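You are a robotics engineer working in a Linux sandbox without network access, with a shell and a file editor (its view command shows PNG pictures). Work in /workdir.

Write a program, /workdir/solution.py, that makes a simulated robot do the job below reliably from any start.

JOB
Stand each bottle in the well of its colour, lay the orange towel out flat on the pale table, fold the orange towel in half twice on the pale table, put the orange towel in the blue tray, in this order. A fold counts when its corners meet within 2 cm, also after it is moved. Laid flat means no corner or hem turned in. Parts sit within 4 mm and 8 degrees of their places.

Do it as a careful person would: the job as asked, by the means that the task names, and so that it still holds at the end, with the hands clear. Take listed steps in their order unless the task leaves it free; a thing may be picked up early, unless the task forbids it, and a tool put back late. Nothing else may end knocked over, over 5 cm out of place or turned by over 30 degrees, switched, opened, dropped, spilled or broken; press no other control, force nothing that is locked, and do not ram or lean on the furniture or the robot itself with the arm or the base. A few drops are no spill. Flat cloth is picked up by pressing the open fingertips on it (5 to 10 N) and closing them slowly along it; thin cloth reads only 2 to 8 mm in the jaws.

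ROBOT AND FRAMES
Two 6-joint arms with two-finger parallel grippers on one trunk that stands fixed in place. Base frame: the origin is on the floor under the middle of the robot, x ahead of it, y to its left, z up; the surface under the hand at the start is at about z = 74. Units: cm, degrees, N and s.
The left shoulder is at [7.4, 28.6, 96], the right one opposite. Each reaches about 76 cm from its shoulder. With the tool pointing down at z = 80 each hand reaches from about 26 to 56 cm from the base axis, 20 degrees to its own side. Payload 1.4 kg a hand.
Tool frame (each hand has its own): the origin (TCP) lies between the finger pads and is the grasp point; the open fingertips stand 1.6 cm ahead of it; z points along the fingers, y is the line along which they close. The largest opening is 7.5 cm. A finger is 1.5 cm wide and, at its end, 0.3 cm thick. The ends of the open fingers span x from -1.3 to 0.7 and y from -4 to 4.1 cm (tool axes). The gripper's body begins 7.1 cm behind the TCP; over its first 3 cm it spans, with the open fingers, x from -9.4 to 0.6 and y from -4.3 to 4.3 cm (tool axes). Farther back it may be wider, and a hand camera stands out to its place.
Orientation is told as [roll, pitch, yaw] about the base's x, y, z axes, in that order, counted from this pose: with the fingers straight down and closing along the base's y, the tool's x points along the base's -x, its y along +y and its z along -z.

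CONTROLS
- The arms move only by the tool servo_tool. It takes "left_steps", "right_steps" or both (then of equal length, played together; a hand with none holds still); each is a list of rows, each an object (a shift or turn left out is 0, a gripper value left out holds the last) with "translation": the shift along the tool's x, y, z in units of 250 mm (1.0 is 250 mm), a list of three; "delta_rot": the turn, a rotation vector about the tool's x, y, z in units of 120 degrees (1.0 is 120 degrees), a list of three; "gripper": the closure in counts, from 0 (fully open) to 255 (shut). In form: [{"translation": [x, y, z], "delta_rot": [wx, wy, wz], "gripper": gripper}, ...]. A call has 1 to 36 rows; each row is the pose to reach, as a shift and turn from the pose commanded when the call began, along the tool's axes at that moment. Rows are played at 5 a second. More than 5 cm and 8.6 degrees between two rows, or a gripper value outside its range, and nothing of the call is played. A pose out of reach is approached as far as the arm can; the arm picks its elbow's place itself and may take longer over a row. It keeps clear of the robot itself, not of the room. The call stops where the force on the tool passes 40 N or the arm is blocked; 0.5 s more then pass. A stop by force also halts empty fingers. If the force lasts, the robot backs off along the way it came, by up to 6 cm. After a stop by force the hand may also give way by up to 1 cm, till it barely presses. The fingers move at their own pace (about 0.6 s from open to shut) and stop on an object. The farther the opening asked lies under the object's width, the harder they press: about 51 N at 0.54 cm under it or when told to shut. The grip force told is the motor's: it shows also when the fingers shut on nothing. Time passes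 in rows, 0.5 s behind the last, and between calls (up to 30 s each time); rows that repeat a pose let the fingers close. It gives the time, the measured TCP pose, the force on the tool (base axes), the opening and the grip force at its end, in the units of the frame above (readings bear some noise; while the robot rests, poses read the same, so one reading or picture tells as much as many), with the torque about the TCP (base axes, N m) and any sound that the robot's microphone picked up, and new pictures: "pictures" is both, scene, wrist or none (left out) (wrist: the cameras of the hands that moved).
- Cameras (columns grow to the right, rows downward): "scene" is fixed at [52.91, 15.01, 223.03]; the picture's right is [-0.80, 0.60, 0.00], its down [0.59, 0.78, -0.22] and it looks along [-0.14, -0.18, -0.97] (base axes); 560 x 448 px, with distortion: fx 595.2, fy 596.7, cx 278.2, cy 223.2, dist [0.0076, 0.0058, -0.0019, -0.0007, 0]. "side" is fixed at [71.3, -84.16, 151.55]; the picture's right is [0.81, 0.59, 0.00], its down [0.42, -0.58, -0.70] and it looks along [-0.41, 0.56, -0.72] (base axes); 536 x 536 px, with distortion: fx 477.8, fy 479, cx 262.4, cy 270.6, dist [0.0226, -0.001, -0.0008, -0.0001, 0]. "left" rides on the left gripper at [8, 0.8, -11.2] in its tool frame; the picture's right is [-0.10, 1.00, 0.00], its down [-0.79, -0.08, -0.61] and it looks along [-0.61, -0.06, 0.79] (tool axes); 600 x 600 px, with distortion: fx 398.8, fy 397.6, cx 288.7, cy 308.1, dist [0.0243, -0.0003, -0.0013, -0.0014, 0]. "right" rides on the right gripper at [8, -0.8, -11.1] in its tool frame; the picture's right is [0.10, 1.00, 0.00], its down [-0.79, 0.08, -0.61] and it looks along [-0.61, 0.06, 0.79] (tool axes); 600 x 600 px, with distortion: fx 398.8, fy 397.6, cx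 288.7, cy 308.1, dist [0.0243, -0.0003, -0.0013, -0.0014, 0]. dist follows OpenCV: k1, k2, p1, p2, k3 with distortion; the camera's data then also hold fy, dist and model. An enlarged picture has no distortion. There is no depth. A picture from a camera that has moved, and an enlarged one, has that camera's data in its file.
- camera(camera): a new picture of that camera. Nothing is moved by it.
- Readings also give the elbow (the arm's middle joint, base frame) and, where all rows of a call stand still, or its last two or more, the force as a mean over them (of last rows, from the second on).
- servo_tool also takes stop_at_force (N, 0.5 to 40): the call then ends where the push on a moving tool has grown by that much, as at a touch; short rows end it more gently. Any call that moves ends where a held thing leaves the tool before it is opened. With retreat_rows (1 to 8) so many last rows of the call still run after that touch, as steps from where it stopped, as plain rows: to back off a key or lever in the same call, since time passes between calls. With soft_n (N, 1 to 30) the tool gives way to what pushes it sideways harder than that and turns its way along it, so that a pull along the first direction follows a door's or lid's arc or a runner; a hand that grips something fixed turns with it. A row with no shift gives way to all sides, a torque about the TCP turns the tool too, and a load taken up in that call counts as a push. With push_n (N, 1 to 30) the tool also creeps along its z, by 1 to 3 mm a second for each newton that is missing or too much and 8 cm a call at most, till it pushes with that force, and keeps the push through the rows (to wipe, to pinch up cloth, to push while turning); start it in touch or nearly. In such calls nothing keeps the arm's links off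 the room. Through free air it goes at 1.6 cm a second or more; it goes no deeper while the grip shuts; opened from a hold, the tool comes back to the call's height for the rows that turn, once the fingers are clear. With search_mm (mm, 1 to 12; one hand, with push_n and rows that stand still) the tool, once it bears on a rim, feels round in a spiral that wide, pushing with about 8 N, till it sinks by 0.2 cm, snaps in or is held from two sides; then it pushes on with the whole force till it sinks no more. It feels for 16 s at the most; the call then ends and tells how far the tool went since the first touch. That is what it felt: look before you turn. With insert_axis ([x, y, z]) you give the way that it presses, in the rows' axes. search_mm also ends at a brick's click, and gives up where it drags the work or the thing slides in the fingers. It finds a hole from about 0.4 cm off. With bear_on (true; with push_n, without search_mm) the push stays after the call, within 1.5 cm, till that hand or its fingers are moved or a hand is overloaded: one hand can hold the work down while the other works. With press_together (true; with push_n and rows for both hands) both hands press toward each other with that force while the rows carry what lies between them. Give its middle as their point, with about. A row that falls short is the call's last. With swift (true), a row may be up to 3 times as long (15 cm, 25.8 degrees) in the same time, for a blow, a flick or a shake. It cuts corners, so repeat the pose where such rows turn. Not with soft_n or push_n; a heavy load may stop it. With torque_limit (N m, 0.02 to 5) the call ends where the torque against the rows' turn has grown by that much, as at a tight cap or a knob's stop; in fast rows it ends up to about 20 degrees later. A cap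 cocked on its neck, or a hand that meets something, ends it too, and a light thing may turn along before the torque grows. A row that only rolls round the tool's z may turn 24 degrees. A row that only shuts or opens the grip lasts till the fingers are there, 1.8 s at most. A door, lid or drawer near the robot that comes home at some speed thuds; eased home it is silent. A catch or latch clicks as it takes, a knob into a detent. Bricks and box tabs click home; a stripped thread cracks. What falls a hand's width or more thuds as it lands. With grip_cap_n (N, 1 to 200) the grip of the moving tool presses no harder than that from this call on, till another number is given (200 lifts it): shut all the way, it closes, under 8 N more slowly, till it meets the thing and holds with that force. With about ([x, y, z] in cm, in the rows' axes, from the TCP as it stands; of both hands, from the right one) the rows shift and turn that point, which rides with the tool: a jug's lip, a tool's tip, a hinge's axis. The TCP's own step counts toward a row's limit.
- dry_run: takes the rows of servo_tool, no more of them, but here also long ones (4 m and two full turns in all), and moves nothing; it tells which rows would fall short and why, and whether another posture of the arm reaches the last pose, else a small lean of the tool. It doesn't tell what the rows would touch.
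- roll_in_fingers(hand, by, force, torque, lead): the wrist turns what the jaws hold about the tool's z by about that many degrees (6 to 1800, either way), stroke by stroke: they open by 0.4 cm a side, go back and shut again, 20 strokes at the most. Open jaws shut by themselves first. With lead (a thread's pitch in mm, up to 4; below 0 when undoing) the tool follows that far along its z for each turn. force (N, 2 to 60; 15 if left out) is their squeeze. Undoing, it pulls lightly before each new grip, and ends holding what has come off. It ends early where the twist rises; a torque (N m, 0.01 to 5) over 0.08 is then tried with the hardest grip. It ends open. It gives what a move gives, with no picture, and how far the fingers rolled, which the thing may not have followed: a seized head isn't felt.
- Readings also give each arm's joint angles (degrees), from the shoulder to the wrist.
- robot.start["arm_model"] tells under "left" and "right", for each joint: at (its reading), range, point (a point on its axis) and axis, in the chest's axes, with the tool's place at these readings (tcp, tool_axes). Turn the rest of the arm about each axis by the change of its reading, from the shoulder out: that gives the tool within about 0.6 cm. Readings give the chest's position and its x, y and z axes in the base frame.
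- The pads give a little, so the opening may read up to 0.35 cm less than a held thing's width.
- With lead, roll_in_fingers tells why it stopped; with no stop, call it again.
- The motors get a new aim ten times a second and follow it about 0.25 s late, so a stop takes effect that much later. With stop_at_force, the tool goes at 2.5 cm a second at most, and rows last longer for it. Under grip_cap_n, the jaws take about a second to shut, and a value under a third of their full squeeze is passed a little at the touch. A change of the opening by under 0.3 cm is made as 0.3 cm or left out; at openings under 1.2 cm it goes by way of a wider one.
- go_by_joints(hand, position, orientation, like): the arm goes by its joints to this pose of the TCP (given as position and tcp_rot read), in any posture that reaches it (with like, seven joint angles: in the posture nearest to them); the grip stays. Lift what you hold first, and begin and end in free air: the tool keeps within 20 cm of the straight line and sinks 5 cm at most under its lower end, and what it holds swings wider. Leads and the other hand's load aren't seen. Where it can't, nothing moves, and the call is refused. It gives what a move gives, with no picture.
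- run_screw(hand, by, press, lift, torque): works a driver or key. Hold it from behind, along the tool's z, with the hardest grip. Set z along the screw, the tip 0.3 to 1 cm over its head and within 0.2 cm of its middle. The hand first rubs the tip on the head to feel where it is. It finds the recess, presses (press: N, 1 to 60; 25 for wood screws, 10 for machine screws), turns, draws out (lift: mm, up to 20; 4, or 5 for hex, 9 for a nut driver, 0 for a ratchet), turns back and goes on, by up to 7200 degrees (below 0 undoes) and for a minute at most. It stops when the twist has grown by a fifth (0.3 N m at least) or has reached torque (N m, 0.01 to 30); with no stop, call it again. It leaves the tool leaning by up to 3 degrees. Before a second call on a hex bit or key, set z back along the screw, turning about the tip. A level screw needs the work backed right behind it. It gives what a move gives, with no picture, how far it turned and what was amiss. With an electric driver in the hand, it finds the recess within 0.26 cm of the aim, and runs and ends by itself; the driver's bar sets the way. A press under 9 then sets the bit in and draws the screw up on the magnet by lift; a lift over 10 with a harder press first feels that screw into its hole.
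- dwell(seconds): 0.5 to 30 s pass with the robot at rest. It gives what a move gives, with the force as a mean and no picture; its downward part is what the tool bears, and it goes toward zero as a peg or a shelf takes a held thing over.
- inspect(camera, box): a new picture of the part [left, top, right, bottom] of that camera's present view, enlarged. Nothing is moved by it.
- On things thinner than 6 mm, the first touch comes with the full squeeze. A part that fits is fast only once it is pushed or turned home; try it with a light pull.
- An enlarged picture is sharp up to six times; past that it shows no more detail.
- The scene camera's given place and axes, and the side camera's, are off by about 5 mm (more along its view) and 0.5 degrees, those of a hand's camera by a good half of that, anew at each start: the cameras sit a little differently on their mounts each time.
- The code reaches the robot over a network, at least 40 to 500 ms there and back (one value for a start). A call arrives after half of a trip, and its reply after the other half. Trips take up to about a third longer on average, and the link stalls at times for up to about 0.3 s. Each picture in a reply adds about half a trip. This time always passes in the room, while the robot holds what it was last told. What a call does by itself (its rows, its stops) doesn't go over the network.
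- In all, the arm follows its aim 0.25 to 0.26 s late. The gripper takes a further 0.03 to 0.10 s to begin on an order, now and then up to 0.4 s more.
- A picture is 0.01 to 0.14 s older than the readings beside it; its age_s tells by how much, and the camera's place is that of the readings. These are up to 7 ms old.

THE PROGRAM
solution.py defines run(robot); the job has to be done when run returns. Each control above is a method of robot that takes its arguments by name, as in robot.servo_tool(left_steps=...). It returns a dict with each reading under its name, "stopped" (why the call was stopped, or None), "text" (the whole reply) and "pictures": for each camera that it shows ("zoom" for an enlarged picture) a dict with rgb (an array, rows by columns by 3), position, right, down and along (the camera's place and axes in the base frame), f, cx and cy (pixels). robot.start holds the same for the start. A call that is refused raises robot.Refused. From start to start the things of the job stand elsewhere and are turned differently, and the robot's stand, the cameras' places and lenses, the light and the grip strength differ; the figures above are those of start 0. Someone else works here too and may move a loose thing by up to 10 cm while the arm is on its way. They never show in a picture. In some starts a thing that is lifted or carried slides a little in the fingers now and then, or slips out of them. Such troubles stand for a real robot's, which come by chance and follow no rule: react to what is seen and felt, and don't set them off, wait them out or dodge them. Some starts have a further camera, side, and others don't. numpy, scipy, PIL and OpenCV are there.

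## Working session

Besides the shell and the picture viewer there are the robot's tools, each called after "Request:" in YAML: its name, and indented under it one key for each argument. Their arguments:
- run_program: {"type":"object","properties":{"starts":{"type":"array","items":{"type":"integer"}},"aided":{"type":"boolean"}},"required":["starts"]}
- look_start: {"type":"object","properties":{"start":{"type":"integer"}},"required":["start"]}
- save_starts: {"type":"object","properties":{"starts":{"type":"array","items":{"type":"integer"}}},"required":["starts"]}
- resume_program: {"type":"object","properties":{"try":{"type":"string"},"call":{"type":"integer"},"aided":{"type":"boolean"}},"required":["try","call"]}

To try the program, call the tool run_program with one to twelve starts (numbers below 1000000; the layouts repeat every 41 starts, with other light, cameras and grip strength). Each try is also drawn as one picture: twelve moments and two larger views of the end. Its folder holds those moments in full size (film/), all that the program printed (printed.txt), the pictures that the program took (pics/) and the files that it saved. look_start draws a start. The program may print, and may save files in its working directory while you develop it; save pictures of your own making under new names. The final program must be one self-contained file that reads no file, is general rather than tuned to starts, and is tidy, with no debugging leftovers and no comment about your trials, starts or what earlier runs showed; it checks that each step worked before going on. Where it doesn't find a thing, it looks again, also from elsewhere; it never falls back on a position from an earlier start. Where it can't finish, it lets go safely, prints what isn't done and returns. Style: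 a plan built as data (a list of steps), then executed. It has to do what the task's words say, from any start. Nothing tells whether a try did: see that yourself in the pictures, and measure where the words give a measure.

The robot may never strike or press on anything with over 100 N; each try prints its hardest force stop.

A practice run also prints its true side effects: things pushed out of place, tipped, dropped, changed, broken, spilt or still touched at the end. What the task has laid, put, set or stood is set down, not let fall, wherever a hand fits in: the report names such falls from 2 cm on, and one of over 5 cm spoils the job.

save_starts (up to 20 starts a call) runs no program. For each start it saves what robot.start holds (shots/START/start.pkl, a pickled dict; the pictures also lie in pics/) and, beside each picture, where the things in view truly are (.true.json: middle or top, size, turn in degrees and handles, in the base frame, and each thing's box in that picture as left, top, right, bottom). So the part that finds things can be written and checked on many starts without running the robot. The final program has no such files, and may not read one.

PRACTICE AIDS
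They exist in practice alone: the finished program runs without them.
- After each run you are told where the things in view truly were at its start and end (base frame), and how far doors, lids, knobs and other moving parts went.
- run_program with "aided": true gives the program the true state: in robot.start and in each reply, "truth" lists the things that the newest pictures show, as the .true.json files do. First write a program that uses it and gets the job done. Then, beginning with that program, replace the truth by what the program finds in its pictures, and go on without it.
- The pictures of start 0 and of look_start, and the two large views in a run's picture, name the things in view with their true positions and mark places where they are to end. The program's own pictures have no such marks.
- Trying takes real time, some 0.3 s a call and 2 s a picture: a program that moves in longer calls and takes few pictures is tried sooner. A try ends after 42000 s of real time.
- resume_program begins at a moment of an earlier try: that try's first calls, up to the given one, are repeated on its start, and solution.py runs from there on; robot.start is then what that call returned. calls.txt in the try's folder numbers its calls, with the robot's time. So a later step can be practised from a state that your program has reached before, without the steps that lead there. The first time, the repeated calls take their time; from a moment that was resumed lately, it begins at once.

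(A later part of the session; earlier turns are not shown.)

```bash
cd /workdir; W=170 dev/lg.sh 028_start21 40 56;  W=170 dev/lg.sh 028_start21 72 76; W=170 dev/lg.sh 028_start7 68 74
```

```text
[40 53s] mv l tip [43.83 27.76 87.83] err [-0.11 -0.21 -0.17] 0.35 F [1. 1.2 -1.7] w 3.93 
[41 53s] seated [-0.01 -0.02 -2.3 ]
[41 53s] DONE stand the purple bottle in its well
[41 53s] STAND yellow 2.57 right [0.74 -0. -0.67] 5.0 [23. 3. 74.] True
[42 58s] mv r tip [28.18 7.14 89.34] err [-0.08 -0.07 -0.02] 0.43 F [-2.1 -1.5 -0.3] w 4.97 
[43 58s] before grip yellow 0.03 [-0.54 0.95 0. ]
[44 60s] mv r tip [27.33 8.41 74.78] err [-0.2 0.19 0.47] 0.76 F [-4.4 -10.6 16.2] w 4.94 
[45 61s] mv r tip [27.38 8.36 74.66] err [-0.11 0.12 0.26] 0.5 F [-8.8 -14. 27.2] w 4.89 
[46 62s] mv r tip [27.7 8.48 74.69] err [0.2 0.24 0.31] 1.07 F [-2.8 -12.9 23.1] w 2.78 {'grip_cap_n': 40} 
[47 64s] mv r tip [27.5 7.96 88.63] err [-0.03 -0.21 -0.74] 0.89 F [2.5 2.9 -1.2] w 2.76 
[48 69s] mv r tip [22.25 3.61 89.47] err [0.23 0.09 0.14] 1.09 F [-3.5 -1.9 -0.4] w 2.76 
[49 69s] in hand yellow 0.15 [-0.13 0.07 0.34] [0. 0. 0.]
[49 69s] in hand yellow 0.07 [-0.18 0.06 0.81] [0. 5.25 0. ]
[50 71s] mv r tip [22.78 3.42 77.25] err [0.16 0.32 0.35] 0.63 F [-0.5 -0.6 0.8] w 2.76 
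[51 72s] mv r tip [22.49 3.59 76.88] err [-0.27 0.12 0.61] 2.02 F [-0.9 -0.9 4.8] w 2.76 
[51 72s] lowered [0.41 -0.33 0.54]
[52 73s] mv r tip [22.69 3.5 76.52] err [-0.05 0.07 0.28] 0.98 F [0.1 -0.6 1.7] w 3.95 {'grip_cap_n': 200} 
[53 74s] mv r tip [22.69 3.36 80.61] err [-0.03 -0.04 -0.13] 0.76 F [1.2 0.6 -0.9] w 3.95 
[54 75s] mv r tip [22.67 3.35 87.82] err [-0.04 -0.03 -0.2 ] 0.74 F [-1.9 -0.5 -1.1] w 3.95 
[54 75s] INSERT yellow 1.25 left [0. 0. -1.] 5.0
[55 79s] mv r tip [22.59 -49.9 98.05] err [-0.1 -0.02 0.02] 0.48 F [0.2 0.2 0.5] w 3.95 
[56 84s] mv l tip [23.11 3.06 88.8 ] err [0.01 0.02 -0.1 ] 0.18 F [0.1 -1.1 -0.1] w 5.02 
[72 107s] mv r tip [39.85 7.42 89.19] err [0.11 -0.18 -0.17] 0.61 F [-0.4 -1.5 0.4] w 4.97 
[73 107s] before grip blue 0.02 [-0.58 0.56 0. ]
[74 109s] mv r tip [39.38 8.06 74.63] err [0.13 -0.11 0.32] 0.55 F [-4.7 -5.3 9.6] w 4.94 
[75 110s] mv r tip [39.47 8.16 74.64] err [0.22 0. 0.35] 0.94 F [0.9 -4. 11.9] w 2.76 {'grip_cap_n': 40} 
[76 112s] mv r tip [39.35 7.95 89.2 ] err [0.11 -0.21 -0.18] 0.83 F [3.4 1.7 -1.7] w 2.73 
[68 110s] mv l tip [22.39 5.77 88.94] err [0.06 0.08 -0.12] 0.32 F [2.9 -1. -0.9] w 2.74 
[69 110s] in hand green 0.1 [0.06 -0.07 0.46] [0. 0. 0.]
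[70 112s] mv l tip [22.34 5.7 78.06] err [0.07 0.05 0.14] 0.3 F [-1.2 0.3 3.2] w 2.74 
[71 114s] mv l tip [21.84 5.29 78.01] err [-0.38 -0.33 0.9 ] 2.68 F [1.1 1.6 9.7] w 2.74 
[71 114s] lowered [0.24 0.66 0.65]
[72 114s] mv l tip [22.14 5.6 77.31] err [-0.14 -0.02 0.22] 0.71 F [-0.9 -0.8 0.7] w 3.94 {'grip_cap_n': 200} 
[73 116s] mv l tip [22.25 5.54 81.68] err [-0.04 -0.08 0.1 ] 0.61 F [0.7 -1. -1. ] w 3.94 
[74 117s] mv l tip [22.1 5.54 88.1 ] err [-0.2 -0.07 0.09] 0.49 F [1.4 -0.7 -1.4] w 3.94 
[74 117s] INSERT green 3.94 left [0.25 0.43 -0.87] 5.0
```

```bash
cd /workdir && python3 - <<'E'
s=open('src/p4_see.py').read()
s=s.replace("view.pixel(top)).mean() > 0.6","view.pixel(top)).mean() > 0.7")
s=s.replace('''    misfit, pose = min(fits, key=lambda fit: fit[0])
    dbg("bottle"''','''    pose = min(fits, key=lambda fit: fit[0])[1]
    level = room.ground(placed(pose, 3 * UP)) + BOTTLE_RADIUS * (not stands(pose))
    misfit, pose = refit_bottle(view, mask, Pose(at_height(pose.p, level), pose.R), others)
    dbg("bottle"''')
s=s.replace("[..., :2] < BOARD_SIZE[:2] / 2, -1)","[..., :2] < BOARD_SIZE[:2] / 2 + 0.7, -1)")
open('src/p4_see.py','w').write(s)

s=open('src/p1_base.py').read()
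s=s.replace('''        """Make up for what friction and sag leave between a hand and its goal."""''','''        """Make up for what friction and sag leave between a hand and its goal, short of a touch."""''')
s=s.replace('''            if norm(miss * [1, 1, 0.5]) < tolerance and norm(twist) < 12 * tolerance:
                break''','''            there = norm(miss * [1, 1, 0.5]) < tolerance and norm(twist) < 12 * tolerance
            if there or miss[2] < -0.25 and arm.force[2] > 5:
                break''')
open('src/p1_base.py','w').write(s)

s=open('src/p5_bottles.py').read()
s=s.replace('''BOTTLE_SQUEEZE = 40
''','''BOTTLE_SQUEEZE = 40
PAD = np.array([0.0, 0.0, 0.8])
''')
s=s.replace('''def aloft(pose):''','''def grip_at(height, R):
    return Pose(height * UP - R @ PAD, R)


def aloft(pose):''')
s=s.replace("grips = Pose(np.tile(height * UP, (len(spins), 1)), attitude(spins, lean))","grips = grip_at(height, attitude(spins, lean))")
s=s.replace("joined(places, Pose(4.6 * UP, R))","joined(places, grip_at(4.4, R))").replace("np.arange(36, 61, 6), 4.6,","np.arange(36, 61, 6), 4.4,")
s=s.replace("pivot = frame(grip.p[2] * UP,","pivot = frame(placed(grip, PAD)[2] * UP,")
s=s.replace("        if misfit < tolerance:\n","        if misfit < tolerance and norm(turn_vector(guess.R.T @ seen.R)) < 22:\n")
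a=s.index("def insert_bottle");b=s.index("def free_places")
s=s[:a]+'''def sight_holder(rig, room):
    """Fit the holder in the hand's camera, drawing back if the held bottle hides its rings."""
    hand, arm = room.held.hand, rig.arms[room.held.hand]
    start = arm.aim
    for back in (0, 5):
        if back:
            rig.go(hand, shifted(start, -back * unit(at_height(start.R[:, 0], 0))))
        view = rig.hand_view(hand)
        with contextlib.suppress(Trouble):
            room.holder = fit_holder(view, room.holder)
            break
    else:
        raise Trouble("the bottle holder is not where it was")
    if back:
        rig.go(hand, start)
    measure_grip(rig, room, view)


def insert_bottle(rig, room, colour):
    """Take a standing bottle to its well, and see that it stands there."""
    over_well = partial(room.over_well, colour)
    cost, transfer = plan_transfer(rig, room, colour, range(-40, 41, 10), YAWS, 4.4,
                                   stacked([over_well(-WELL_DEPTH, yaw) for yaw in YAWS]))
    if np.isinf(cost):
        raise Trouble(f"no grip takes the {colour} bottle to its well")
    hand, arm = transfer.hand, rig.arms[transfer.hand]
    facing = bearing(transfer.place.R[:, 0] @ room.holder.pose.R)
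    dbg("INSERT", colour, cost, hand, transfer.grip.R[:, 2], transfer.opening)  #dbg
    fetch_bottle(rig, room, colour, transfer)
    sight_holder(rig, room)
    descend(rig, hand, joined(over_well(1.5, facing), room.held.grip), 0.4)
    view = rig.hand_view(hand)
    with contextlib.suppress(Trouble):
        room.holder = fit_holder(view, room.holder)
    measure_grip(rig, room, view)
    rig.settle(hand, joined(over_well(0.6, facing), room.held.grip), 0.1)
    dbg("aligned", local(over_well(0), held_pose(rig, room).p))  #dbg
    up = room.holder.pose.R[:, 2]
    for depth in (0.8, WELL_DEPTH):
        short = lower_bottle(rig, room, over_well(-depth), up)
        if short > 0.3 + 0.2 * depth:
            rig.move({hand: [shifted(arm.aim, short * up)]}, loaded=True)
            rig.move({hand: [arm.aim]}, rest=2, push_n=6, search_mm=5,
                     insert_axis=(-up @ arm.aim.R).tolist())
            dbg("SEARCHED", local(over_well(0), held_pose(rig, room).p))  #dbg
            break
    if local(over_well(-WELL_DEPTH), held_pose(rig, room).p)[2] > 1.1:
        raise Trouble(f"the {colour} bottle does not go into its well")
    release_bottle(rig, room, over_well(-WELL_DEPTH))
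    if not shows_seated(rig.hand_view(hand), room, colour):
        survey_bench(rig, room)


'''+s[b:]
open('src/p5_bottles.py','w').write(s)
s=open('dev/b1.py').read()
s=s.replace("Pose(room.well(c)-WELL_DEPTH*UP,turn('z',y))","room.over_well(c,-WELL_DEPTH,y)").replace("YAWS,5.2","YAWS,4.4")
open('dev/b1.py','w').write(s)
E
python3 dev/build.py tb && python3 dev/b1.py 0 1 7 8 15 22 27
```

```text
1678 lines
0 wall 48 Ip 1.2 0 | Iy 1.2 0 | Ib 1.8 0 | Lr INF | Lg INF 1.7s
1 wall 50 Ir 1.2 0 | Iy 1.2 0 | Ib 1.2 0 | Lp 2.1 105 | Sp 0.5 48 | Ip 2.1 0 | Lg 1.3 105 | Sg 0.5 48 | Ig 1.2 0 2.5s
7 wall 49 Ir 3.7 30 | Ip 2.0 10 | Ig 1.2 0 | Ly 1.0 105 | Sy 0.3 48 | Iy 1.3 0 | Lb 1.9 105 | Sb 0.3 48 | Ib 1.6 10 3.4s
8 wall 51 Ir 1.2 0 | Iy 1.2 0 | Ib 1.2 0 | Ig 1.2 0 | Lp 2.3 105 | Sp 0.6 48 | Ip 1.5 10 1.8s
15 wall 49 Ip 1.9 0 | Iy 1.2 0 | Ig 5.3 40 | Lr 0.7 105 | Sr 0.4 48 | Ir 1.2 0 | Lb 1.6 105 | Sb 0.4 48 | Ib 2.2 20 3.6s
22 wall 50 Ip 1.2 0 | Iy 1.2 0 | Ib 1.3 0 | Ig 3.1 30 | Lr 1.6 105 | Sr 0.4 48 | Ir 1.3 0 2.2s
27 wall 61 Ir 1.2 0 | Iy 1.2 0 | Ig 1.3 0 | Sp 3.2 54 | Ip 1.5 10 | Lb 1.3 90 | Sb 0.3 48 | Ib 1.9 10 2.6s
```

```bash
cd /workdir && python3 - <<'E'
s=open('src/p5_bottles.py').read()
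a=s.index("    hand, arm = room.held.hand, rig.arms[room.held.hand]\n    start = arm.aim");b=s.index("def insert_bottle")
s=s[:a]+'''    hand = room.held.hand
    view, start = rig.hand_view(hand), rig.arms[hand].aim
    try:
        room.holder = fit_holder(view, room.holder)
    except Trouble:
        back = shifted(start, -5 * unit(at_height(start.R[:, 0], 0)))
        if np.isinf(awkwardness(rig, hand, stacked([back]), room.obstacles(), 3.0)).any():
            raise
        rig.go(hand, back)
        room.holder = fit_holder(rig.hand_view(hand), room.holder)
        rig.go(hand, start)
    measure_grip(rig, room, view)


'''+s[b:]
open('src/p5_bottles.py','w').write(s)
E
python3 dev/build.py tb
```

```text
1676 lines
```

Request:
run_program:
  starts: [0,7,17,23]

```text
start 0: the program ran to its end; ended at 248 s after 159 calls; force stops 0; side effects: none; picture: runs/029_start0/film.png
truly, at the start (base frame, cm): white bottle holder middle [39.1, 22.4, 76.3], turned -88.0 degrees; green treatment bottle middle [20.4, 13.5, 75.4], turned 95.0 degrees; blue treatment bottle middle [32.5, 32.6, 78.9], turned 27.0 degrees; yellow treatment bottle middle [28.9, 11.7, 78.9], turned -88.0 degrees; purple treatment bottle middle [28.6, 22.1, 78.9], turned -88.0 degrees; red treatment bottle middle [20.2, 16.4, 75.4], turned -82.0 degrees; orange towel middle [33.4, -22.4, 76.4], its own corners [[42.5, -24.1, 74.3], [39.5, -13.2, 74.3], [32.8, -9.0, 74.3], [20.2, -30.2, 74.5]], 28% lying open; pale table top [50.0, -29.2, 74.0], turned 90.0 degrees; towel tray top [32.7, -45.9, 74.4], turned -67.0 degrees; small project board middle [34.1, 22.2, 74.4], turned -88.0 degrees; blue tray middle [32.7, -45.9, 75.7], turned -67.0 degrees
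truly, at the end (base frame, cm): white bottle holder middle [39.1, 22.4, 76.3], turned -88.0 degrees; green treatment bottle middle [34.5, -1.9, 75.5], turned 124.0 degrees; blue treatment bottle middle [39.0, 27.3, 79.4], turned 74.0 degrees; yellow treatment bottle middle [39.2, 22.5, 79.4], turned -59.0 degrees; purple treatment bottle middle [39.1, 17.7, 79.4], turned -88.0 degrees; red treatment bottle middle [39.2, 12.6, 79.4], turned -71.0 degrees; orange towel middle [33.4, -22.4, 76.4], its own corners [[42.5, -24.1, 74.3], [39.5, -13.2, 74.3], [32.8, -9.0, 74.3], [20.2, -30.2, 74.5]], 28% lying open; pale table top [50.0, -29.2, 74.0], turned 90.0 degrees; towel tray top [32.7, -45.9, 74.4], turned -67.0 degrees; blue tray middle [32.7, -45.9, 75.7], turned -67.0 degrees; small project board middle [34.1, 22.2, 74.4], turned -88.0 degrees
stand the green bottle in its well: the green bottle is not where it was
stand the green bottle in its well: the green bottle is not where it was
stand the green bottle in its well: the green bottle is not where it was
[True, True, True, True, False]

start 7: the program ran to its end; ended at 226 s after 133 calls; force stops 0; side effects: none; picture: runs/029_start7/film.png
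truly, at the start (base frame, cm): white bottle holder middle [42.7, 35.1, 76.3], turned -106.0 degrees; green treatment bottle middle [45.7, 15.0, 78.9], turned -13.0 degrees; blue treatment bottle middle [23.2, 35.1, 75.4], turned -89.0 degrees; yellow treatment bottle middle [23.2, 19.1, 75.4], turned 93.0 degrees; purple treatment bottle middle [34.3, 10.3, 78.9], turned -41.0 degrees; red treatment bottle middle [32.0, 28.0, 78.9], turned -87.0 degrees; orange towel middle [42.6, -12.8, 76.1], its own corners [[52.1, -14.5, 74.3], [46.8, -3.7, 74.3], [40.5, 0.1, 76.6], [30.2, -21.7, 74.5]], 30% lying open; pale table top [55.0, -29.2, 74.0], turned 90.0 degrees; towel tray top [38.4, -48.6, 74.4], turned -89.0 degrees; small project board middle [37.8, 23.1, 74.4], turned -87.0 degrees; blue tray middle [38.4, -48.6, 75.7], turned -89.0 degrees
truly, at the end (base frame, cm): white bottle holder middle [42.7, 35.1, 76.3], turned -106.0 degrees; green treatment bottle middle [45.4, 44.1, 79.4], turned 27.0 degrees; blue treatment bottle middle [21.9, 28.0, 75.5], turned 180.0 degrees; yellow treatment bottle middle [28.1, 3.6, 75.4], turned -29.0 degrees; purple treatment bottle middle [41.4, 30.4, 79.4], turned -13.0 degrees; red treatment bottle middle [40.0, 25.9, 79.4], turned -89.0 degrees; orange towel middle [42.6, -12.8, 76.1], its own corners [[52.1, -14.5, 74.3], [46.8, -3.7, 74.3], [40.5, 0.1, 76.6], [30.2, -21.7, 74.5]], 30% lying open; pale table top [55.0, -29.2, 74.0], turned 90.0 degrees; towel tray top [38.4, -48.6, 74.4], turned -89.0 degrees; small project board middle [37.8, 23.1, 74.4], turned -87.0 degrees; blue tray middle [38.4, -48.6, 75.7], turned -89.0 degrees
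stand the yellow bottle in its well: the yellow bottle is not where it was
stand the yellow bottle in its well: the yellow bottle is not where it was
stand the yellow bottle in its well: the yellow bottle is not where it was
stand the blue bottle in its well: stopped in row 5 (left hand): the arm was blocked (forearm on something outside); the commanded pose is now the measured one
stand the blue bottle in its well: stopped in row 5 (left hand): the arm was blocked; the commanded pose is now the measured one
stand the blue bottle in its well: stopped in row 5 (left hand): the arm was blocked; the commanded pose is now the measured one
[True, True, False, False, True]

start 17: the program ran to its end; ended at 246 s after 134 calls; force stops 0; side effects: none; picture: runs/029_start17/film.png
truly, at the start (base frame, cm): white bottle holder middle [37.5, 29.3, 76.3], turned -98.0 degrees; green treatment bottle middle [24.3, 21.9, 78.9], turned 172.0 degrees; blue treatment bottle middle [32.2, 48.5, 75.4], turned 169.0 degrees; yellow treatment bottle middle [31.6, 28.9, 78.9], turned 94.0 degrees; purple treatment bottle middle [19.5, 37.9, 75.4], turned 79.0 degrees; red treatment bottle middle [19.8, 45.7, 75.4], turned -104.0 degrees; orange towel middle [38.1, -8.9, 76.2], its own corners [[47.1, -9.6, 74.3], [41.1, 1.4, 74.3], [32.4, 3.1, 77.9], [28.3, -19.1, 74.3]], 29% lying open; pale table top [50.0, -19.2, 74.0], turned 90.0 degrees; towel tray top [36.3, -46.2, 74.4], turned -106.0 degrees; small project board middle [32.6, 30.0, 74.4], turned -98.0 degrees
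truly, at the end (base frame, cm): white bottle holder middle [37.5, 29.3, 76.3], turned -98.0 degrees; green treatment bottle middle [38.8, 38.9, 79.4], turned -148.0 degrees; blue treatment bottle middle [32.2, 48.5, 75.4], turned 169.0 degrees; yellow treatment bottle middle [37.5, 29.4, 79.4], turned 88.0 degrees; purple treatment bottle middle [36.9, 24.7, 79.4], turned 173.0 degrees; red treatment bottle middle [19.8, 45.7, 75.4], turned -104.0 degrees; orange towel middle [38.1, -8.9, 76.2], its own corners [[47.1, -9.6, 74.3], [41.1, 1.4, 74.3], [32.4, 3.1, 77.9], [28.3, -19.1, 74.3]], 29% lying open; pale table top [50.0, -19.2, 74.0], turned 90.0 degrees; towel tray top [36.3, -46.2, 74.4], turned -106.0 degrees; blue tray middle [36.3, -46.2, 75.7], turned -106.0 degrees; small project board middle [32.6, 30.0, 74.4], turned -98.0 degrees; folded teal t-shirt middle [32.9, -81.9, 76.9], turned -89.0 degrees; folded teal t-shirt middle [34.6, -81.4, 74.9], turned -91.0 degrees
stand the red bottle in its well: stopped in row 5 (left hand): the arm was blocked; the commanded pose is now the measured one
stand the red bottle in its well: stopped in row 27 (left hand): the arm was blocked; the commanded pose is now the measured one
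stand the red bottle in its well: stopped in row 24 (left hand): the arm was blocked; the commanded pose is now the measured one
stand the purple bottle in its well: stopped in row 3 (left hand): the arm was blocked (forearm on something outside); the commanded pose is now the measured one
stand the purple bottle in its well: stopped in row 2 (left hand): the arm was blocked; the commanded pose is now the measured one
stand the blue bottle in its well: stopped in row 2 (left hand): the arm was blocked; the commanded pose is now the measured one
stand the blue bottle in its well: stopped in row 2 (left hand): the arm was blocked; the commanded pose is now the measured one
stand the blue bottle in its well: stopped in row 5 (left hand): the arm was blocked; the commanded pose is now the measured one
[False, True, True, False, True]

start 23: the program ran to its end; ended at 305 s after 182 calls; force stops 0; side effects: none; picture: runs/029_start23/film.png
truly, at the start (base frame, cm): white bottle holder middle [44.9, 12.0, 76.3], turned 101.0 degrees; green treatment bottle middle [24.0, 18.5, 75.4], turned 84.0 degrees; blue treatment bottle middle [34.3, 27.2, 78.9], turned 164.0 degrees; yellow treatment bottle middle [28.8, 11.3, 78.9], turned 88.0 degrees; purple treatment bottle middle [35.2, 13.5, 78.9], turned 137.0 degrees; red treatment bottle middle [23.3, 26.6, 75.4], turned -91.0 degrees; orange towel middle [47.0, -17.9, 76.4], its own corners [[56.3, -18.4, 74.3], [50.3, -8.3, 74.3], [41.7, -5.5, 76.6], [36.8, -27.6, 74.4]], 27% lying open; pale table top [55.0, -34.3, 74.0], turned 90.0 degrees; towel tray top [37.5, -57.2, 74.4], turned -109.0 degrees; small project board middle [37.8, 14.7, 74.4], turned -94.0 degrees; blue tray middle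 [37.5, -57.2, 75.7], turned -109.0 degrees
truly, at the end (base frame, cm): white bottle holder middle [44.9, 12.0, 76.3], turned 101.0 degrees; green treatment bottle middle [46.6, 2.7, 79.4], turned 53.0 degrees; blue treatment bottle middle [45.9, 7.3, 79.4], turned 132.0 degrees; yellow treatment bottle middle [44.8, 12.1, 79.4], turned 99.0 degrees; purple treatment bottle middle [44.0, 16.8, 79.4], turned 146.0 degrees; red treatment bottle middle [43.1, 21.5, 79.4], turned 116.0 degrees; orange towel middle [47.0, -17.9, 76.4], its own corners [[56.3, -18.4, 74.3], [50.3, -8.3, 74.3], [41.7, -5.5, 76.6], [36.8, -27.6, 74.4]], 27% lying open; pale table top [55.0, -34.3, 74.0], turned 90.0 degrees; towel tray top [37.5, -57.2, 74.4], turned -109.0 degrees; blue tray middle [37.5, -57.2, 75.7], turned -109.0 degrees; small project board middle [37.8, 14.7, 74.4], turned -94.0 degrees
stand the red bottle in its well: stopped in row 19 (left hand): the arm was blocked (forearm on something outside); the commanded pose is now the measured one
stand the green bottle in its well: the green bottle is not where it was
[True, True, True, True, True]
```

```bash
cd /workdir; for r in 0 7 17 23; do echo == $r; W=190 dev/lg.sh 029_start$r | grep -B3 -E "TROUBLE" | grep -v "bottle [a-z]* \[" | head -24; W=190 dev/lg.sh 029_start$r | grep -E "STAND|before grip|PART" | tail -9; done
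```

```text
== 0
[145 211s] STAND green 0.48 left [0.74 -0. -0.67] 5.0 [23. -3. 74.] True
[146 215s] mv l tip [34.99 -3. 89.59] err [-0.2 -0.08 0.2 ] 0.49 F [0. 1.1 1.3] w 5.03 
[147 215s] before grip green 2.08 [5.9 2.95 0. ]
[147 215s] TROUBLE the green bottle is not where it was
--
[150 220s] STAND green 0.36 left [0.74 -0. -0.67] 5.0 [41. -6. 74.] True
[151 229s] mv l tip [35.32 -2.7 89.41] err [-0.11 0.02 0.03] 0.52 F [0. -2. 0.1] w 5.03 
[152 229s] before grip green 2.19 [0.95 -0.88 0. ]
[152 229s] TROUBLE the green bottle is not where it was
--
[155 234s] STAND green 0.36 left [0.74 -0. -0.67] 5.0 [41. -6. 74.] True
[156 243s] mv l tip [35.16 -2.64 89.38] err [-0.24 0.09 -0.01] 0.63 F [-0.6 1.5 1.2] w 5.03 
[157 243s] before grip green 2.02 [0.72 -0.71 0. ]
[157 243s] TROUBLE the green bottle is not where it was
[115 170s] before grip red 0.04 [-0.6 -0.61 0. ]
[132 190s] STAND green 3.56 left [0.97 -0. 0.26] 5.0 [38.46 -1. 75.45] False
[134 194s] before grip green 0.04 [-0.1 -0.13 0. ]
[145 211s] STAND green 0.48 left [0.74 -0. -0.67] 5.0 [23. -3. 74.] True
[147 215s] before grip green 2.08 [5.9 2.95 0. ]
[150 220s] STAND green 0.36 left [0.74 -0. -0.67] 5.0 [41. -6. 74.] True
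[152 229s] before grip green 2.19 [0.95 -0.88 0. ]
[155 234s] STAND green 0.36 left [0.74 -0. -0.67] 5.0 [41. -6. 74.] True
[157 243s] before grip green 2.02 [0.72 -0.71 0. ]
== 7
[90 138s] STAND yellow 0.57 left [0.74 -0. -0.67] 5.0 [38. 12. 74.9] True
[91 141s] mv l tip [28.89 2.84 89.29] err [-0.01 0.03 -0.09] 0.36 F [1.7 -0.6 0.2] w 5.02 
[92 141s] before grip yellow 2.08 [-0.54 0.41 0. ]
[92 141s] TROUBLE the yellow bottle is not where it was
--
[95 146s] STAND yellow 0.56 left [0.74 -0. -0.67] 5.0 [38. 12. 74.9] True
[96 154s] mv l tip [29.02 3.17 89.5 ] err [-0.03 0.08 0.12] 0.18 F [-1. 1.5 -0.8] w 5.02 
[97 154s] before grip yellow 2.01 [-0.76 0.4 0. ]
[97 154s] TROUBLE the yellow bottle is not where it was
--
[100 159s] STAND yellow 0.56 left [0.74 -0. -0.67] 5.0 [38. 12. 74.9] True
[101 168s] mv l tip [29.05 3.17 89.45] err [0.01 0.09 0.07] 0.36 F [-0.6 0.4 0.1] w 5.02 
[102 168s] before grip yellow 2.04 [-0.67 0.26 0. ]
[102 168s] TROUBLE the yellow bottle is not where it was
--
[115 196s] mv l tip [23. 27.03 89.03] err [-0. 0.01 -0.11] 0.27 F [1. 0.9 0.3] w 5.02 
[116 196s] before grip blue 0.06 [-0.23 0.96 0. ]
[117 199s] mv l tip [22.82 27.99 76.28] err [0.08 0.02 1.53] 1.16 F [-1.2 -3.4 2.5] w 5.02 stopped in row 5 (left hand): the arm was blocked (forearm on something outside) ['the left forearm
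[117 199s] TROUBLE stopped in row 5 (left hand): the arm was blocked (forearm on something outside)
--
[122 209s] mv l tip [22.89 27.64 88.88] err [-0.11 -0.02 -0.27] 0.5 F [-0.8 0.1 -1.8] w 5.02 ['hardest press of base, trunk or arm so far: 38 N', 'stops so far: 2']
[123 209s] before grip blue 0.06 [-0.27 0.24 0. ]
[124 211s] mv l tip [23. 27.98 75.81] err [0.3 0.07 1.05] 1.74 F [-1.5 -3.7 1.7] w 5.02 stopped in row 5 (left hand): the arm was blocked ['the left forearm leant on something, up to 38 N', 
[124 211s] TROUBLE stopped in row 5 (left hand): the arm was blocked
[102 168s] before grip yellow 2.04 [-0.67 0.26 0. ]
[102 168s] STAND blue 2.81 left [0.97 -0. 0.26] 5.0 [23. 23. 75.45] False
[104 172s] before grip blue 0.03 [0.03 0.12 0. ]
[114 190s] STAND blue 1.23 left [0.81 0. -0.59] 5.0 [32. 33. 74.9] True
[116 196s] before grip blue 0.06 [-0.23 0.96 0. ]
[121 202s] STAND blue 1.37 left [0.81 0. -0.59] 5.0 [32. 33. 74.9] True
[123 209s] before grip blue 0.06 [-0.27 0.24 0. ]
[128 215s] STAND blue 1.31 left [0.81 0. -0.59] 5.0 [32. 33. 74.9] True
[130 222s] before grip blue 0.06 [-0.26 0.23 0. ]
== 17
[59 79s] DONE stand the green bottle in its well
[59 79s] STAND red 6.09 left [0.74 0. -0.67] 3.8 [41. 51. 74.] True
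[60 82s] mv l tip [28.62 44.7 87.44] err [10.95 -1.46 -1.2 ] 38.98 F [-0.8 -0.7 0.2] w 3.89 stopped in row 5 (left hand): the arm was blocked ['the left forearm leant on something, up to 35 
[60 82s] TROUBLE stopped in row 5 (left hand): the arm was blocked
--
[63 89s] STAND red 5.96 left [0.74 0. -0.67] 3.8 [41. 51. 74.] True
[64 100s] mv l tip [21.73 42.39 89.63] err [3.03 -3.57 0.47] 24.72 F [0.4 -2. 0.4] w 3.89 stopped in row 27 (left hand): the arm was blocked ['the left forearm leant on something, up to 37 N
[64 100s] TROUBLE stopped in row 27 (left hand): the arm was blocked
--
[67 107s] STAND red 6.14 left [0.74 0. -0.67] 3.8 [41. 51. 74.] True
[68 118s] mv l tip [25.73 50.2 91.33] err [7.5 3.78 2.48] 60.96 F [0.7 0.8 0.1] w 3.89 stopped in row 24 (left hand): the arm was blocked ['the left forearm leant on something, up to 12 N', 
[68 118s] TROUBLE stopped in row 24 (left hand): the arm was blocked
[68 118s] STAND purple 2.1 left [0.97 -0. 0.26] 5.0 [26. 8. 75.45] False
[69 120s] mv l tip [24.97 48.42 91.21] err [4.14 9.76 1.71] 127.95 F [-2.2 -3.6 2.7] w 4.99 stopped in row 3 (left hand): the arm was blocked (forearm on something outside) ['the left forear
[69 120s] TROUBLE stopped in row 3 (left hand): the arm was blocked (forearm on something outside)
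[70 121s] mv l tip [24.92 48.47 91.24] err [-0.06 0.06 0.02] 0.17 F [-1.2 -4. 3.2] w 3.89 {'grip_cap_n': 200} ['the left forearm leant on something, up to 12 N', 'stops so far: 4']
[70 121s] mv r tip [22.63 -50.12 98.03] err [-0.15 -0.1 -0.03] 0.14 F [0.3 -0.6 0.7] w 3.9 {'grip_cap_n': 200} ['the left forearm leant on something, up to 12 N', 'stops so far: 4']
[71 122s] mv l tip [25.06 48.33 91.27] err [3.96 20.62 -50.42] 141.45 F [-0.8 -0.4 -0.2] w 3.89 stopped in row 2 (left hand): the arm was blocked ['the left forearm leant on something, up to
[71 122s] TROUBLE stopped in row 2 (left hand): the arm was blocked
--
[116 201s] mv l tip [30.88 48.55 89.05] err [-0.04 -0.12 0.15] 0.77 F [0.3 -2.9 -0.3] w 5.01 ['the left forearm leant on something, up to 8 N', 'stops so far: 5']
[117 201s] before grip blue 0.06 [-0.47 0.35 0. ]
[118 203s] mv l tip [31.01 48.66 88.57] err [0.52 -0.45 14.06] 1.36 F [1.2 -0.6 0.2] w 5.01 stopped in row 2 (left hand): the arm was blocked ['the left forearm leant on something, up to 25 
[118 203s] TROUBLE stopped in row 2 (left hand): the arm was blocked
[86 155s] STAND purple 0.71 left [0.74 -0. -0.67] 5.0 [23. 6. 74.] True
[88 158s] before grip purple 0.02 [0.17 1.59 0. ]
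[100 178s] before grip purple 0.02 [0.74 -0.47 0. ]
[115 196s] STAND blue 0.66 left [1. 0. -0.] 5.0 [52. 35.54 75.45] False
[117 201s] before grip blue 0.06 [-0.47 0.35 0. ]
[121 208s] STAND blue 0.69 left [1. 0. -0.] 5.0 [52. 35.54 75.45] False
[123 218s] before grip blue 0.07 [-0.48 0.21 0. ]
[127 226s] STAND blue 0.69 left [1. 0. -0.] 5.0 [52. 35.54 75.45] False
[129 236s] before grip blue 0.07 [-0.41 0.19 0. ]
== 23
[92 146s] mv l tip [37.8 32.96 75. ] err [-0.17 -0.17 0.07] 0.37 F [-0.3 -0.2 -0.4] w 2.74 {'grip_cap_n': 40} 
[93 148s] mv l tip [37.36 32.96 89.45] err [-0.59 -0.18 0.08] 0.33 F [-0.7 -0.2 -2.2] w 2.74 
[94 153s] mv l tip [34.17 25.15 89.38] err [1.88 1.48 0.25] 26.14 F [0.2 -0.4 -0.2] w 2.74 stopped in row 19 (left hand): the arm was blocked (forearm on something outside) ['the left forear
[94 153s] TROUBLE stopped in row 19 (left hand): the arm was blocked (forearm on something outside)
--
[146 242s] STAND green 0.48 left [0.74 -0. -0.67] 5.0 [32. 21. 74.9] True
[147 245s] mv l tip [38.06 33.27 89.56] err [-0.15 0.27 0.18] 0.47 F [1.3 0.6 0.7] w 5.03 ['stops so far: 1']
[148 245s] before grip green 0.64 [-0.12 -2.39 0. ]
[148 245s] TROUBLE the green bottle is not where it was
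[106 176s] before grip red 0.17 [-0.15 -1.29 0. ]
[119 201s] before grip red 0.04 [0.26 1.06 0. ]
[134 221s] STAND green 2.06 left [0.97 -0. 0.26] 5.0 [42. 33. 75.45] False
[136 225s] before grip green 0.02 [-0.01 -0.12 0. ]
[146 242s] STAND green 0.48 left [0.74 -0. -0.67] 5.0 [32. 21. 74.9] True
[148 245s] before grip green 0.64 [-0.12 -2.39 0. ]
[151 251s] STAND green 2.59 left [0.74 -0. -0.67] 3.8 [32. 21. 74.9] True
[153 259s] before grip green 0.02 [-0.23 -0.08 0. ]
[165 281s] before grip green 0.09 [0.49 -0.31 0. ]
```

View /workdir/runs/029_start17/film.png

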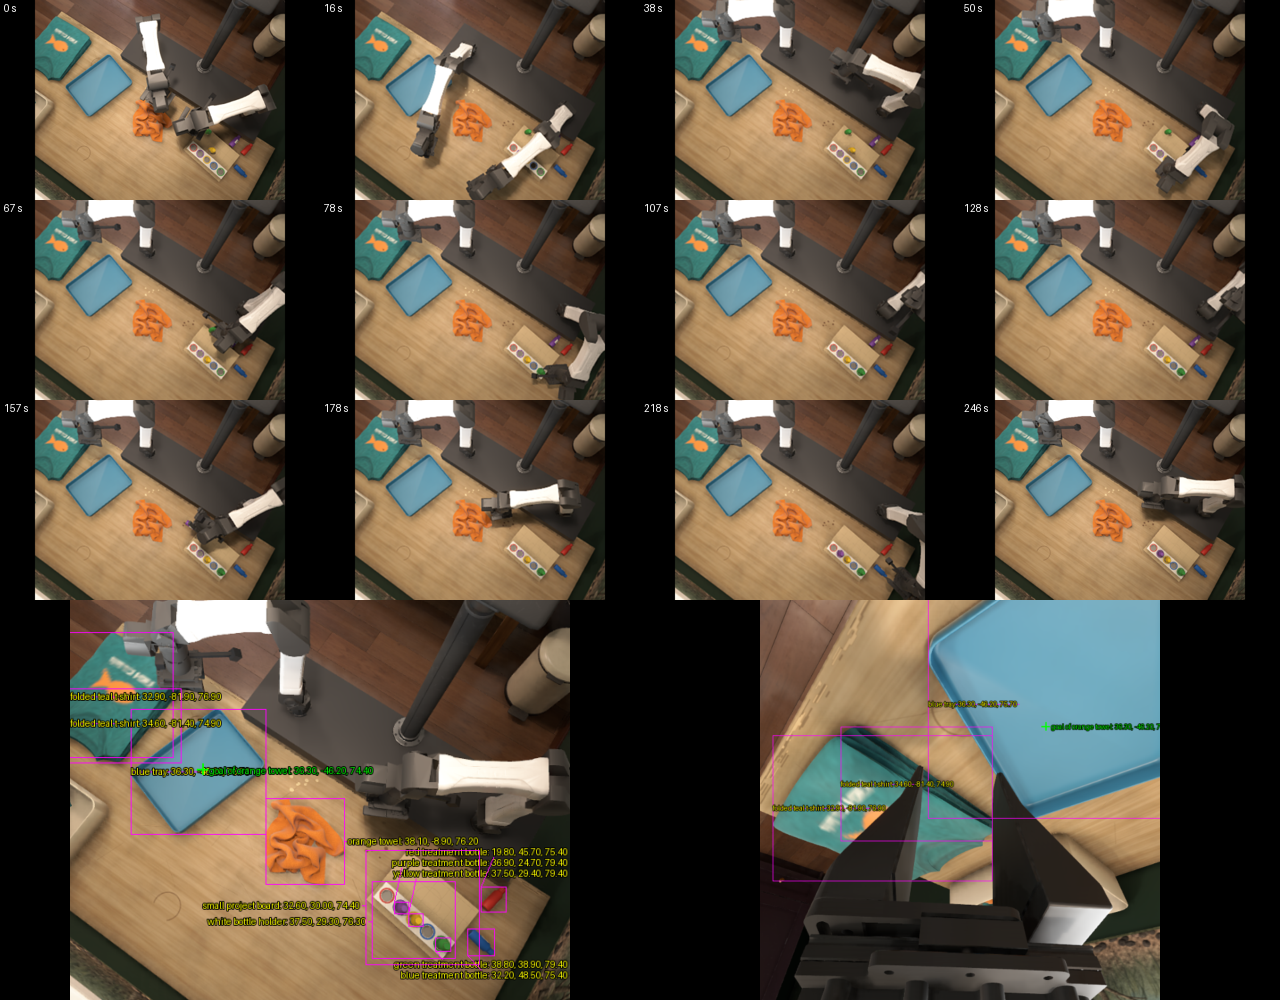

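```bash
cd /workdir && ls runs/029_start17 | head -5; ls runs/029_start17 | tail -8; sed -n '60,61p;118p' runs/029_start17/calls.txt | cut -c1-600; cat > /tmp/a.py <<'E'
import sys,re; sys.path.insert(0,'/workdir/dev')
from v import *
from sol import *
ims=[]
for run,ns in (('029_start17',(117,123,129)),('029_start7',(116,123)),('029_start23',(90,91))):
    V=views(run);w=find_wall([v for v in V if v.name=='scene' and v.n>21][0]);print(run,'wall',w.p,bearing(w.R[:,0]))
    for v in V:
        if v.n in ns:
            q=inverse('left',v.tools['left']);print(v.n,q,*skeleton('left',q)[:3])
    ims+= [v.rgb for v in V if v.n==ns[0]]
for s in (17,7,23):
    p=load(s)['pictures'];ims.append(p['side' if 'side' in p else 'scene']['rgb'])
for f in ('029_start0/d147_b.jpg','029_start7/d092_b.jpg','029_start23/d148_b.jpg'): ims.append(cv2.imread('runs/'+f)[...,::-1])
montage(ims,3,'viz/a.jpg',None,520)
E
python3 /tmp/a.py
```

```text
cal.pkl
calls.txt
d027_b.jpg
d032_b.jpg
d034_b.jpg
d129_b.jpg
film
film.png
log.txt
pics
printed.txt
solution.py
views.pkl
60 81.5 s servo_tool
61 82.9 s servo_tool
118 202.8 s servo_tool
029_start17 wall [19.5  60.45 74.  ] 3.0000000000000004
117 [ 41.57  17.63 101.02  61.55   0.17  38.63] [ 13.48  36.63 121.16] [ 31.72  52.81 114.68] [ 31.7   52.79 107.28]
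123 [ 41.48  17.71 100.87  61.6   -0.19  38.61] [ 13.52  36.64 121.15] [ 31.78  52.8  114.7 ] [ 31.77  52.78 107.3 ]
129 [ 41.45  17.27 101.61  60.83  -0.17  39.33] [ 13.37  36.51 121.21] [ 31.63  52.63 114.63] [ 31.65  52.66 107.23]
029_start7 wall [28.25 49.45 74.  ] -1.0
116 [ 33.27   0.78 137.38  63.7  -29.21  50.92] [  7.97  31.29 122.4 ] [ 25.37  42.71 108.15] [ 23.07  41.2  101.28]
123 [ 34.79   1.49 136.98  63.81 -28.61  48.87] [  8.21  31.53 122.39] [ 25.24  43.36 108.03] [ 22.93  41.76 101.18]
029_start23 wall [22.  44.7 74. ] -1.0
90 [  6.77 -14.77 142.21  10.77  -4.01  -5.04] [  1.3   29.44 121.53] [ 24.24  32.17 111.4 ] [ 29.14  32.75 105.88]
```

View /workdir/viz/a.jpg

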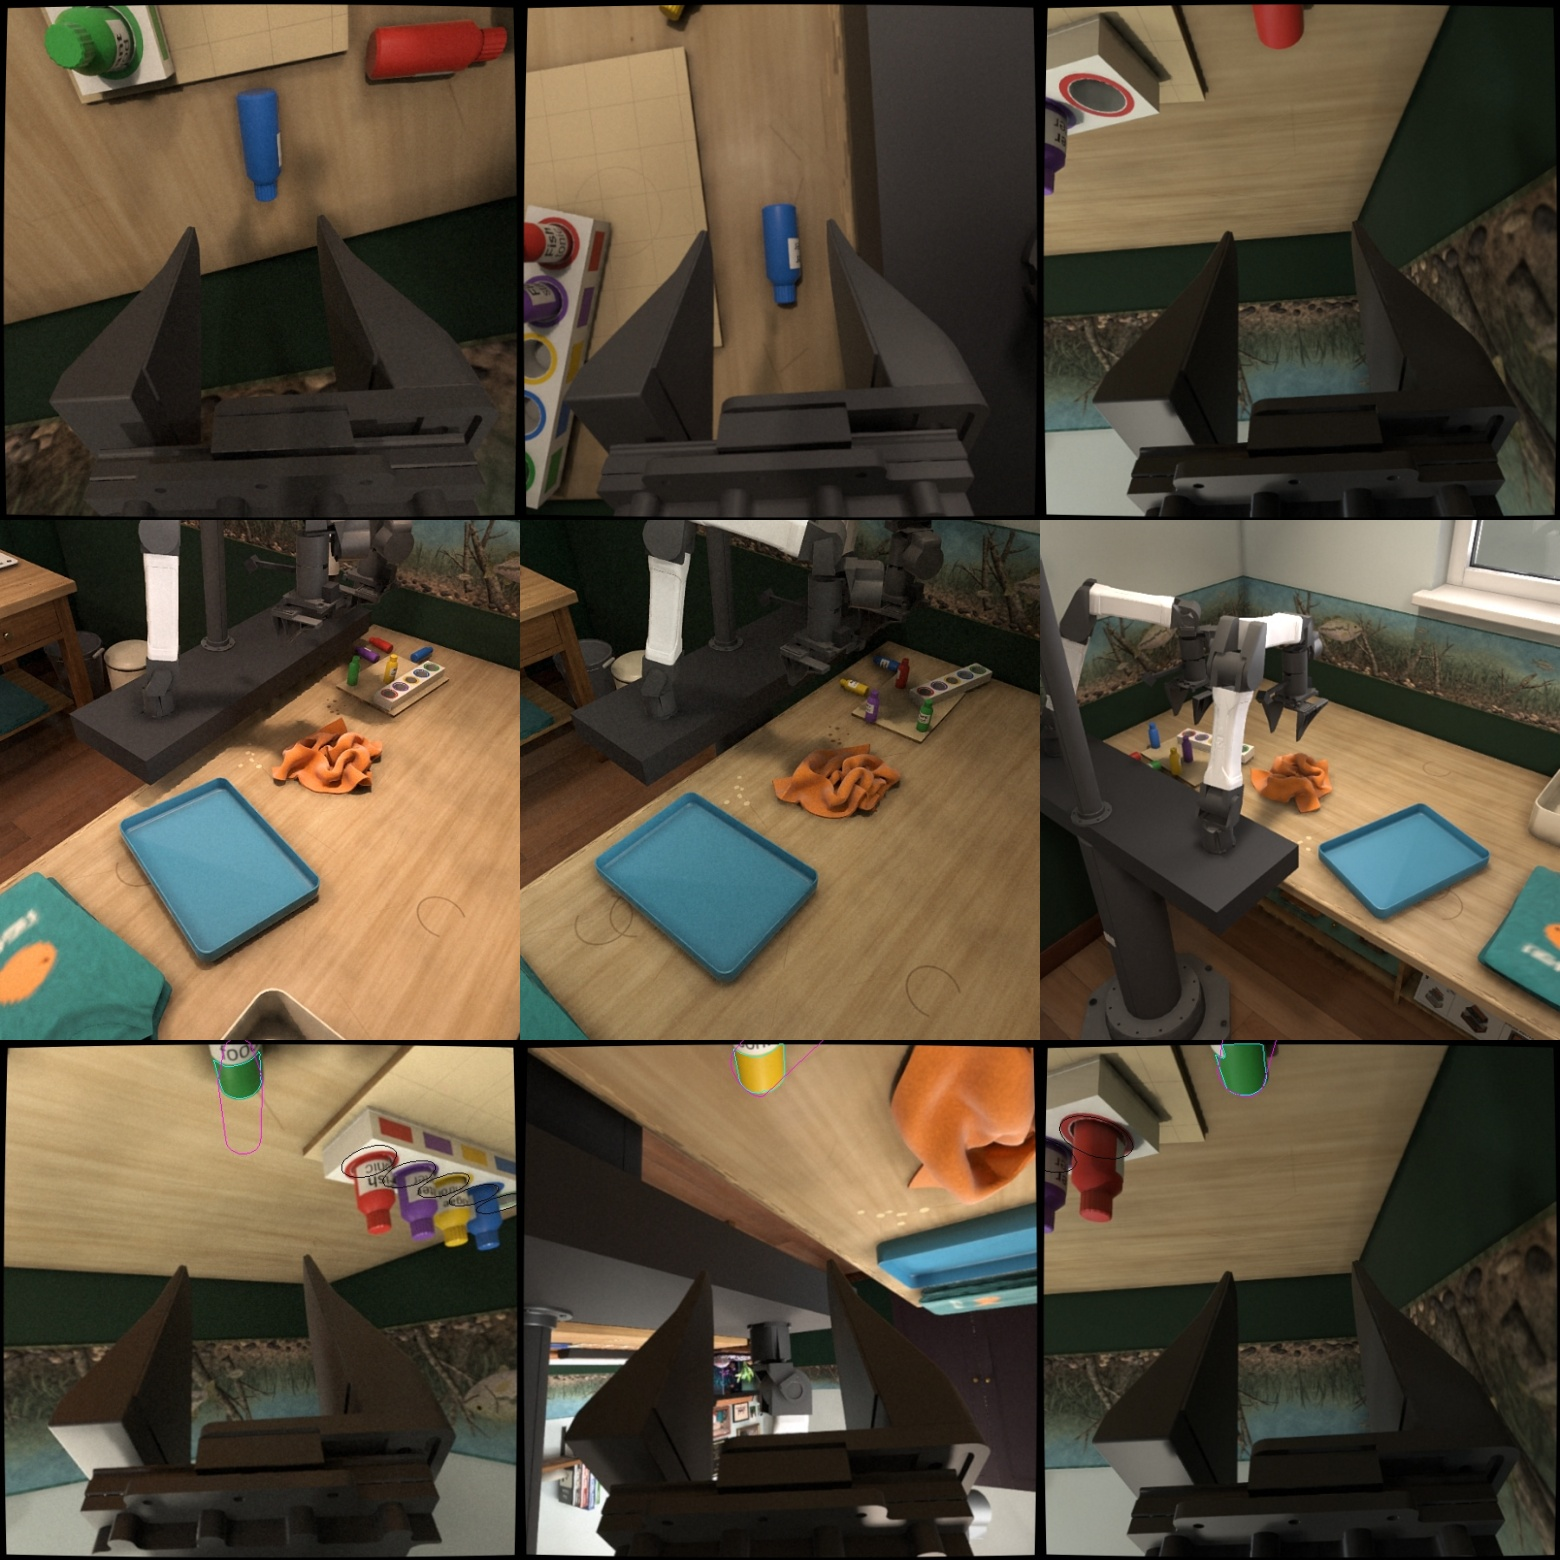

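```bash
cd /workdir && python3 - <<'E'
s=open('src/p1_base.py').read()
s=s.replace('''    """The elbow, the forearm's end, the wrist and the tool's pose at joint angles q."""''','''    """The elbow, the forearm's end, the wrist's motor and the tool's pose at joint angles q."""''')
s=s.replace("    return elbow, end, wrist, Pose(wrist - R @ WRIST, R)","    return elbow, end, wrist + link(6.3, pitch + 90), Pose(wrist - R @ WRIST, R)")
s=s.replace('''        self.mount = Pose(local(self.read, view.pose.p), self.read.R.T @ view.pose.R)
''','''        self.mount = Pose(local(self.read, view.pose.p), self.read.R.T @ view.pose.R)
        self.camera = View(view.rgb, view.K, self.mount)
''')
open('src/p1_base.py','w').write(s)
s=open('src/p2_reach.py').read()
a=s.index("def arm_balls");b=s.index("def clearance")
s=s[:a]+'''def arm_balls(hand, poses, balls):
    """Centres and radii of a hand's balls in these poses, and of seven more for the forearm."""
    balls = np.array(balls, float)
    elbow, end, motor, _ = skeleton(hand, inverse(hand, poses))
    centres = poses.p[..., None, :] + balls[:, :3] @ np.swapaxes(poses.R, -1, -2)
    return (np.concatenate([centres, motor[..., None, :], np.linspace(end, elbow, 6, axis=-2)], -2),
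            np.r_[balls[:, 3], [3.8] * 7])


'''+s[b:]
s=s.replace("[..., -6 - len(HAND_BULK):]","[..., -7 - len(HAND_BULK):]").replace("centres[..., :-6, :]","centres[..., :-7, :]").replace("radii[:-6]","radii[:-7]")
a=s.index("    ahead = forward(hand, [ends");b=s.index("def approach")
s=s[:a]+'''    ways = [swing(hand, arm.aim, goal, 4), [chosen(straight, k) for k in range(4)]]
    for facing in (ends[:, 0].mean(), -20 * HANDS[hand]):
        ahead = forward(hand, [facing, 12, 96, 62, 0, ends[:, 5].mean()])
        ways.append(swing(hand, arm.aim, ahead, 2) + swing(hand, ahead, goal, 2))

    def risk(way):
        poses = stacked([pose for a, b in zip([arm.aim] + way, way) for pose in swing(hand, a, b)])
        room = np.minimum(clearance(hand, poses, obstacles, arm.opening),
                          3 + poses.p[:, 2] - min(arm.aim.p[2], goal.p[2]))
        return round(np.sum(np.maximum(1.5 - room, 0) ** 3))

    return min(ways, key=risk)


'''+s[b:]
open('src/p2_reach.py','w').write(s)
s=open('src/p4_see.py').read()
s=s.replace("    return shifted(max(lines, key=support), [0, 0.7, 0])","    return max(lines, key=support)").replace("[0, -50.8, 2]","[0, -50.1, 2]")
open('src/p4_see.py','w').write(s)
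s=open('src/p5_bottles.py').read()
s=s.replace("[:, 1] < -1.5)","[:, 1] < -0.8)")
a=s.index("    approach(rig, {hand: aloft(joined(bottle, transfer.grip))}");b=s.index("    descend(rig, hand, pick, 0.3)")
s=s[:a]+'''    pick = joined(bottle, transfer.grip)
    approach(rig, {hand: aloft(pick)}, room.obstacles(), opening=transfer.opening)
    if not rig.arms[hand].camera.shows(local(aloft(pick), placed(bottle, BOTTLE)), 25).all():
        rig.go(hand, shifted(pick, (5.5 if stands(bottle) else 3.5) * UP))
    view = rig.hand_view(hand)
    mask, hidden = see_bottle(view, room, colour, bottle)
    misfit, seen = refit_bottle(view, mask, bottle, hidden)
    dbg("before grip", colour, misfit, seen.p - bottle.p); dbg_bottle(view, mask, seen, room)  #dbg
    pick = joined(seen, transfer.grip)
    gap = clearance(hand, pick, room.obstacles(but=[colour]), transfer.opening)
    if misfit > 0.6 or norm(seen.p - bottle.p) > 3 or min(gap + 0.5, rig.arms[hand].slack(pick)) < 0:
        raise Trouble(f"the {colour} bottle is not where it was")
'''+s[b:]
open('src/p5_bottles.py','w').write(s)
E
python3 dev/build.py tb && python3 dev/b1.py | grep -E "INF|[4-9]\.[0-9]R? |1[0-9]\.[0-9]R? "
```

```text
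1682 lines
0 wall 47 Ip 1.2 0 | Iy 1.2 0 | Ib 1.8 0 | Lr INF | Lg INF 1.1s
7 wall 48 Ir 4.4 40 | Ip 2.2 20 | Ig 1.2 0 | Ly 1.0 105 | Sy 0.3 48 | Iy 1.3 0 | Lb 1.9 105 | Sb 0.3 48 | Ib 1.6 10 3.8s
15 wall 48 Ip 1.9 0 | Iy 1.2 0 | Ig 6.4 40 | Lr 0.7 105 | Sr 0.4 48 | Ir 1.2 0 | Lb 1.8 105 | Sb 0.4 48 | Ib 2.2 20 3.9s
20 wall 56 Ir 1.5 10 | Ib 1.2 0 | Ig 1.2 0 | Lp 5.0 105 | Sp 2.5R 48 | Ip 1.2 0 | Sy 2.5R 48 | Iy 2.0 0 2.1s
21 wall 48 Ip 1.2 0 | Sy 2.4R 48 | Iy 1.4 0 | Sb 2.3R 48 | Ib 1.2 0 | Lr INF | Lg INF 2.0s
```

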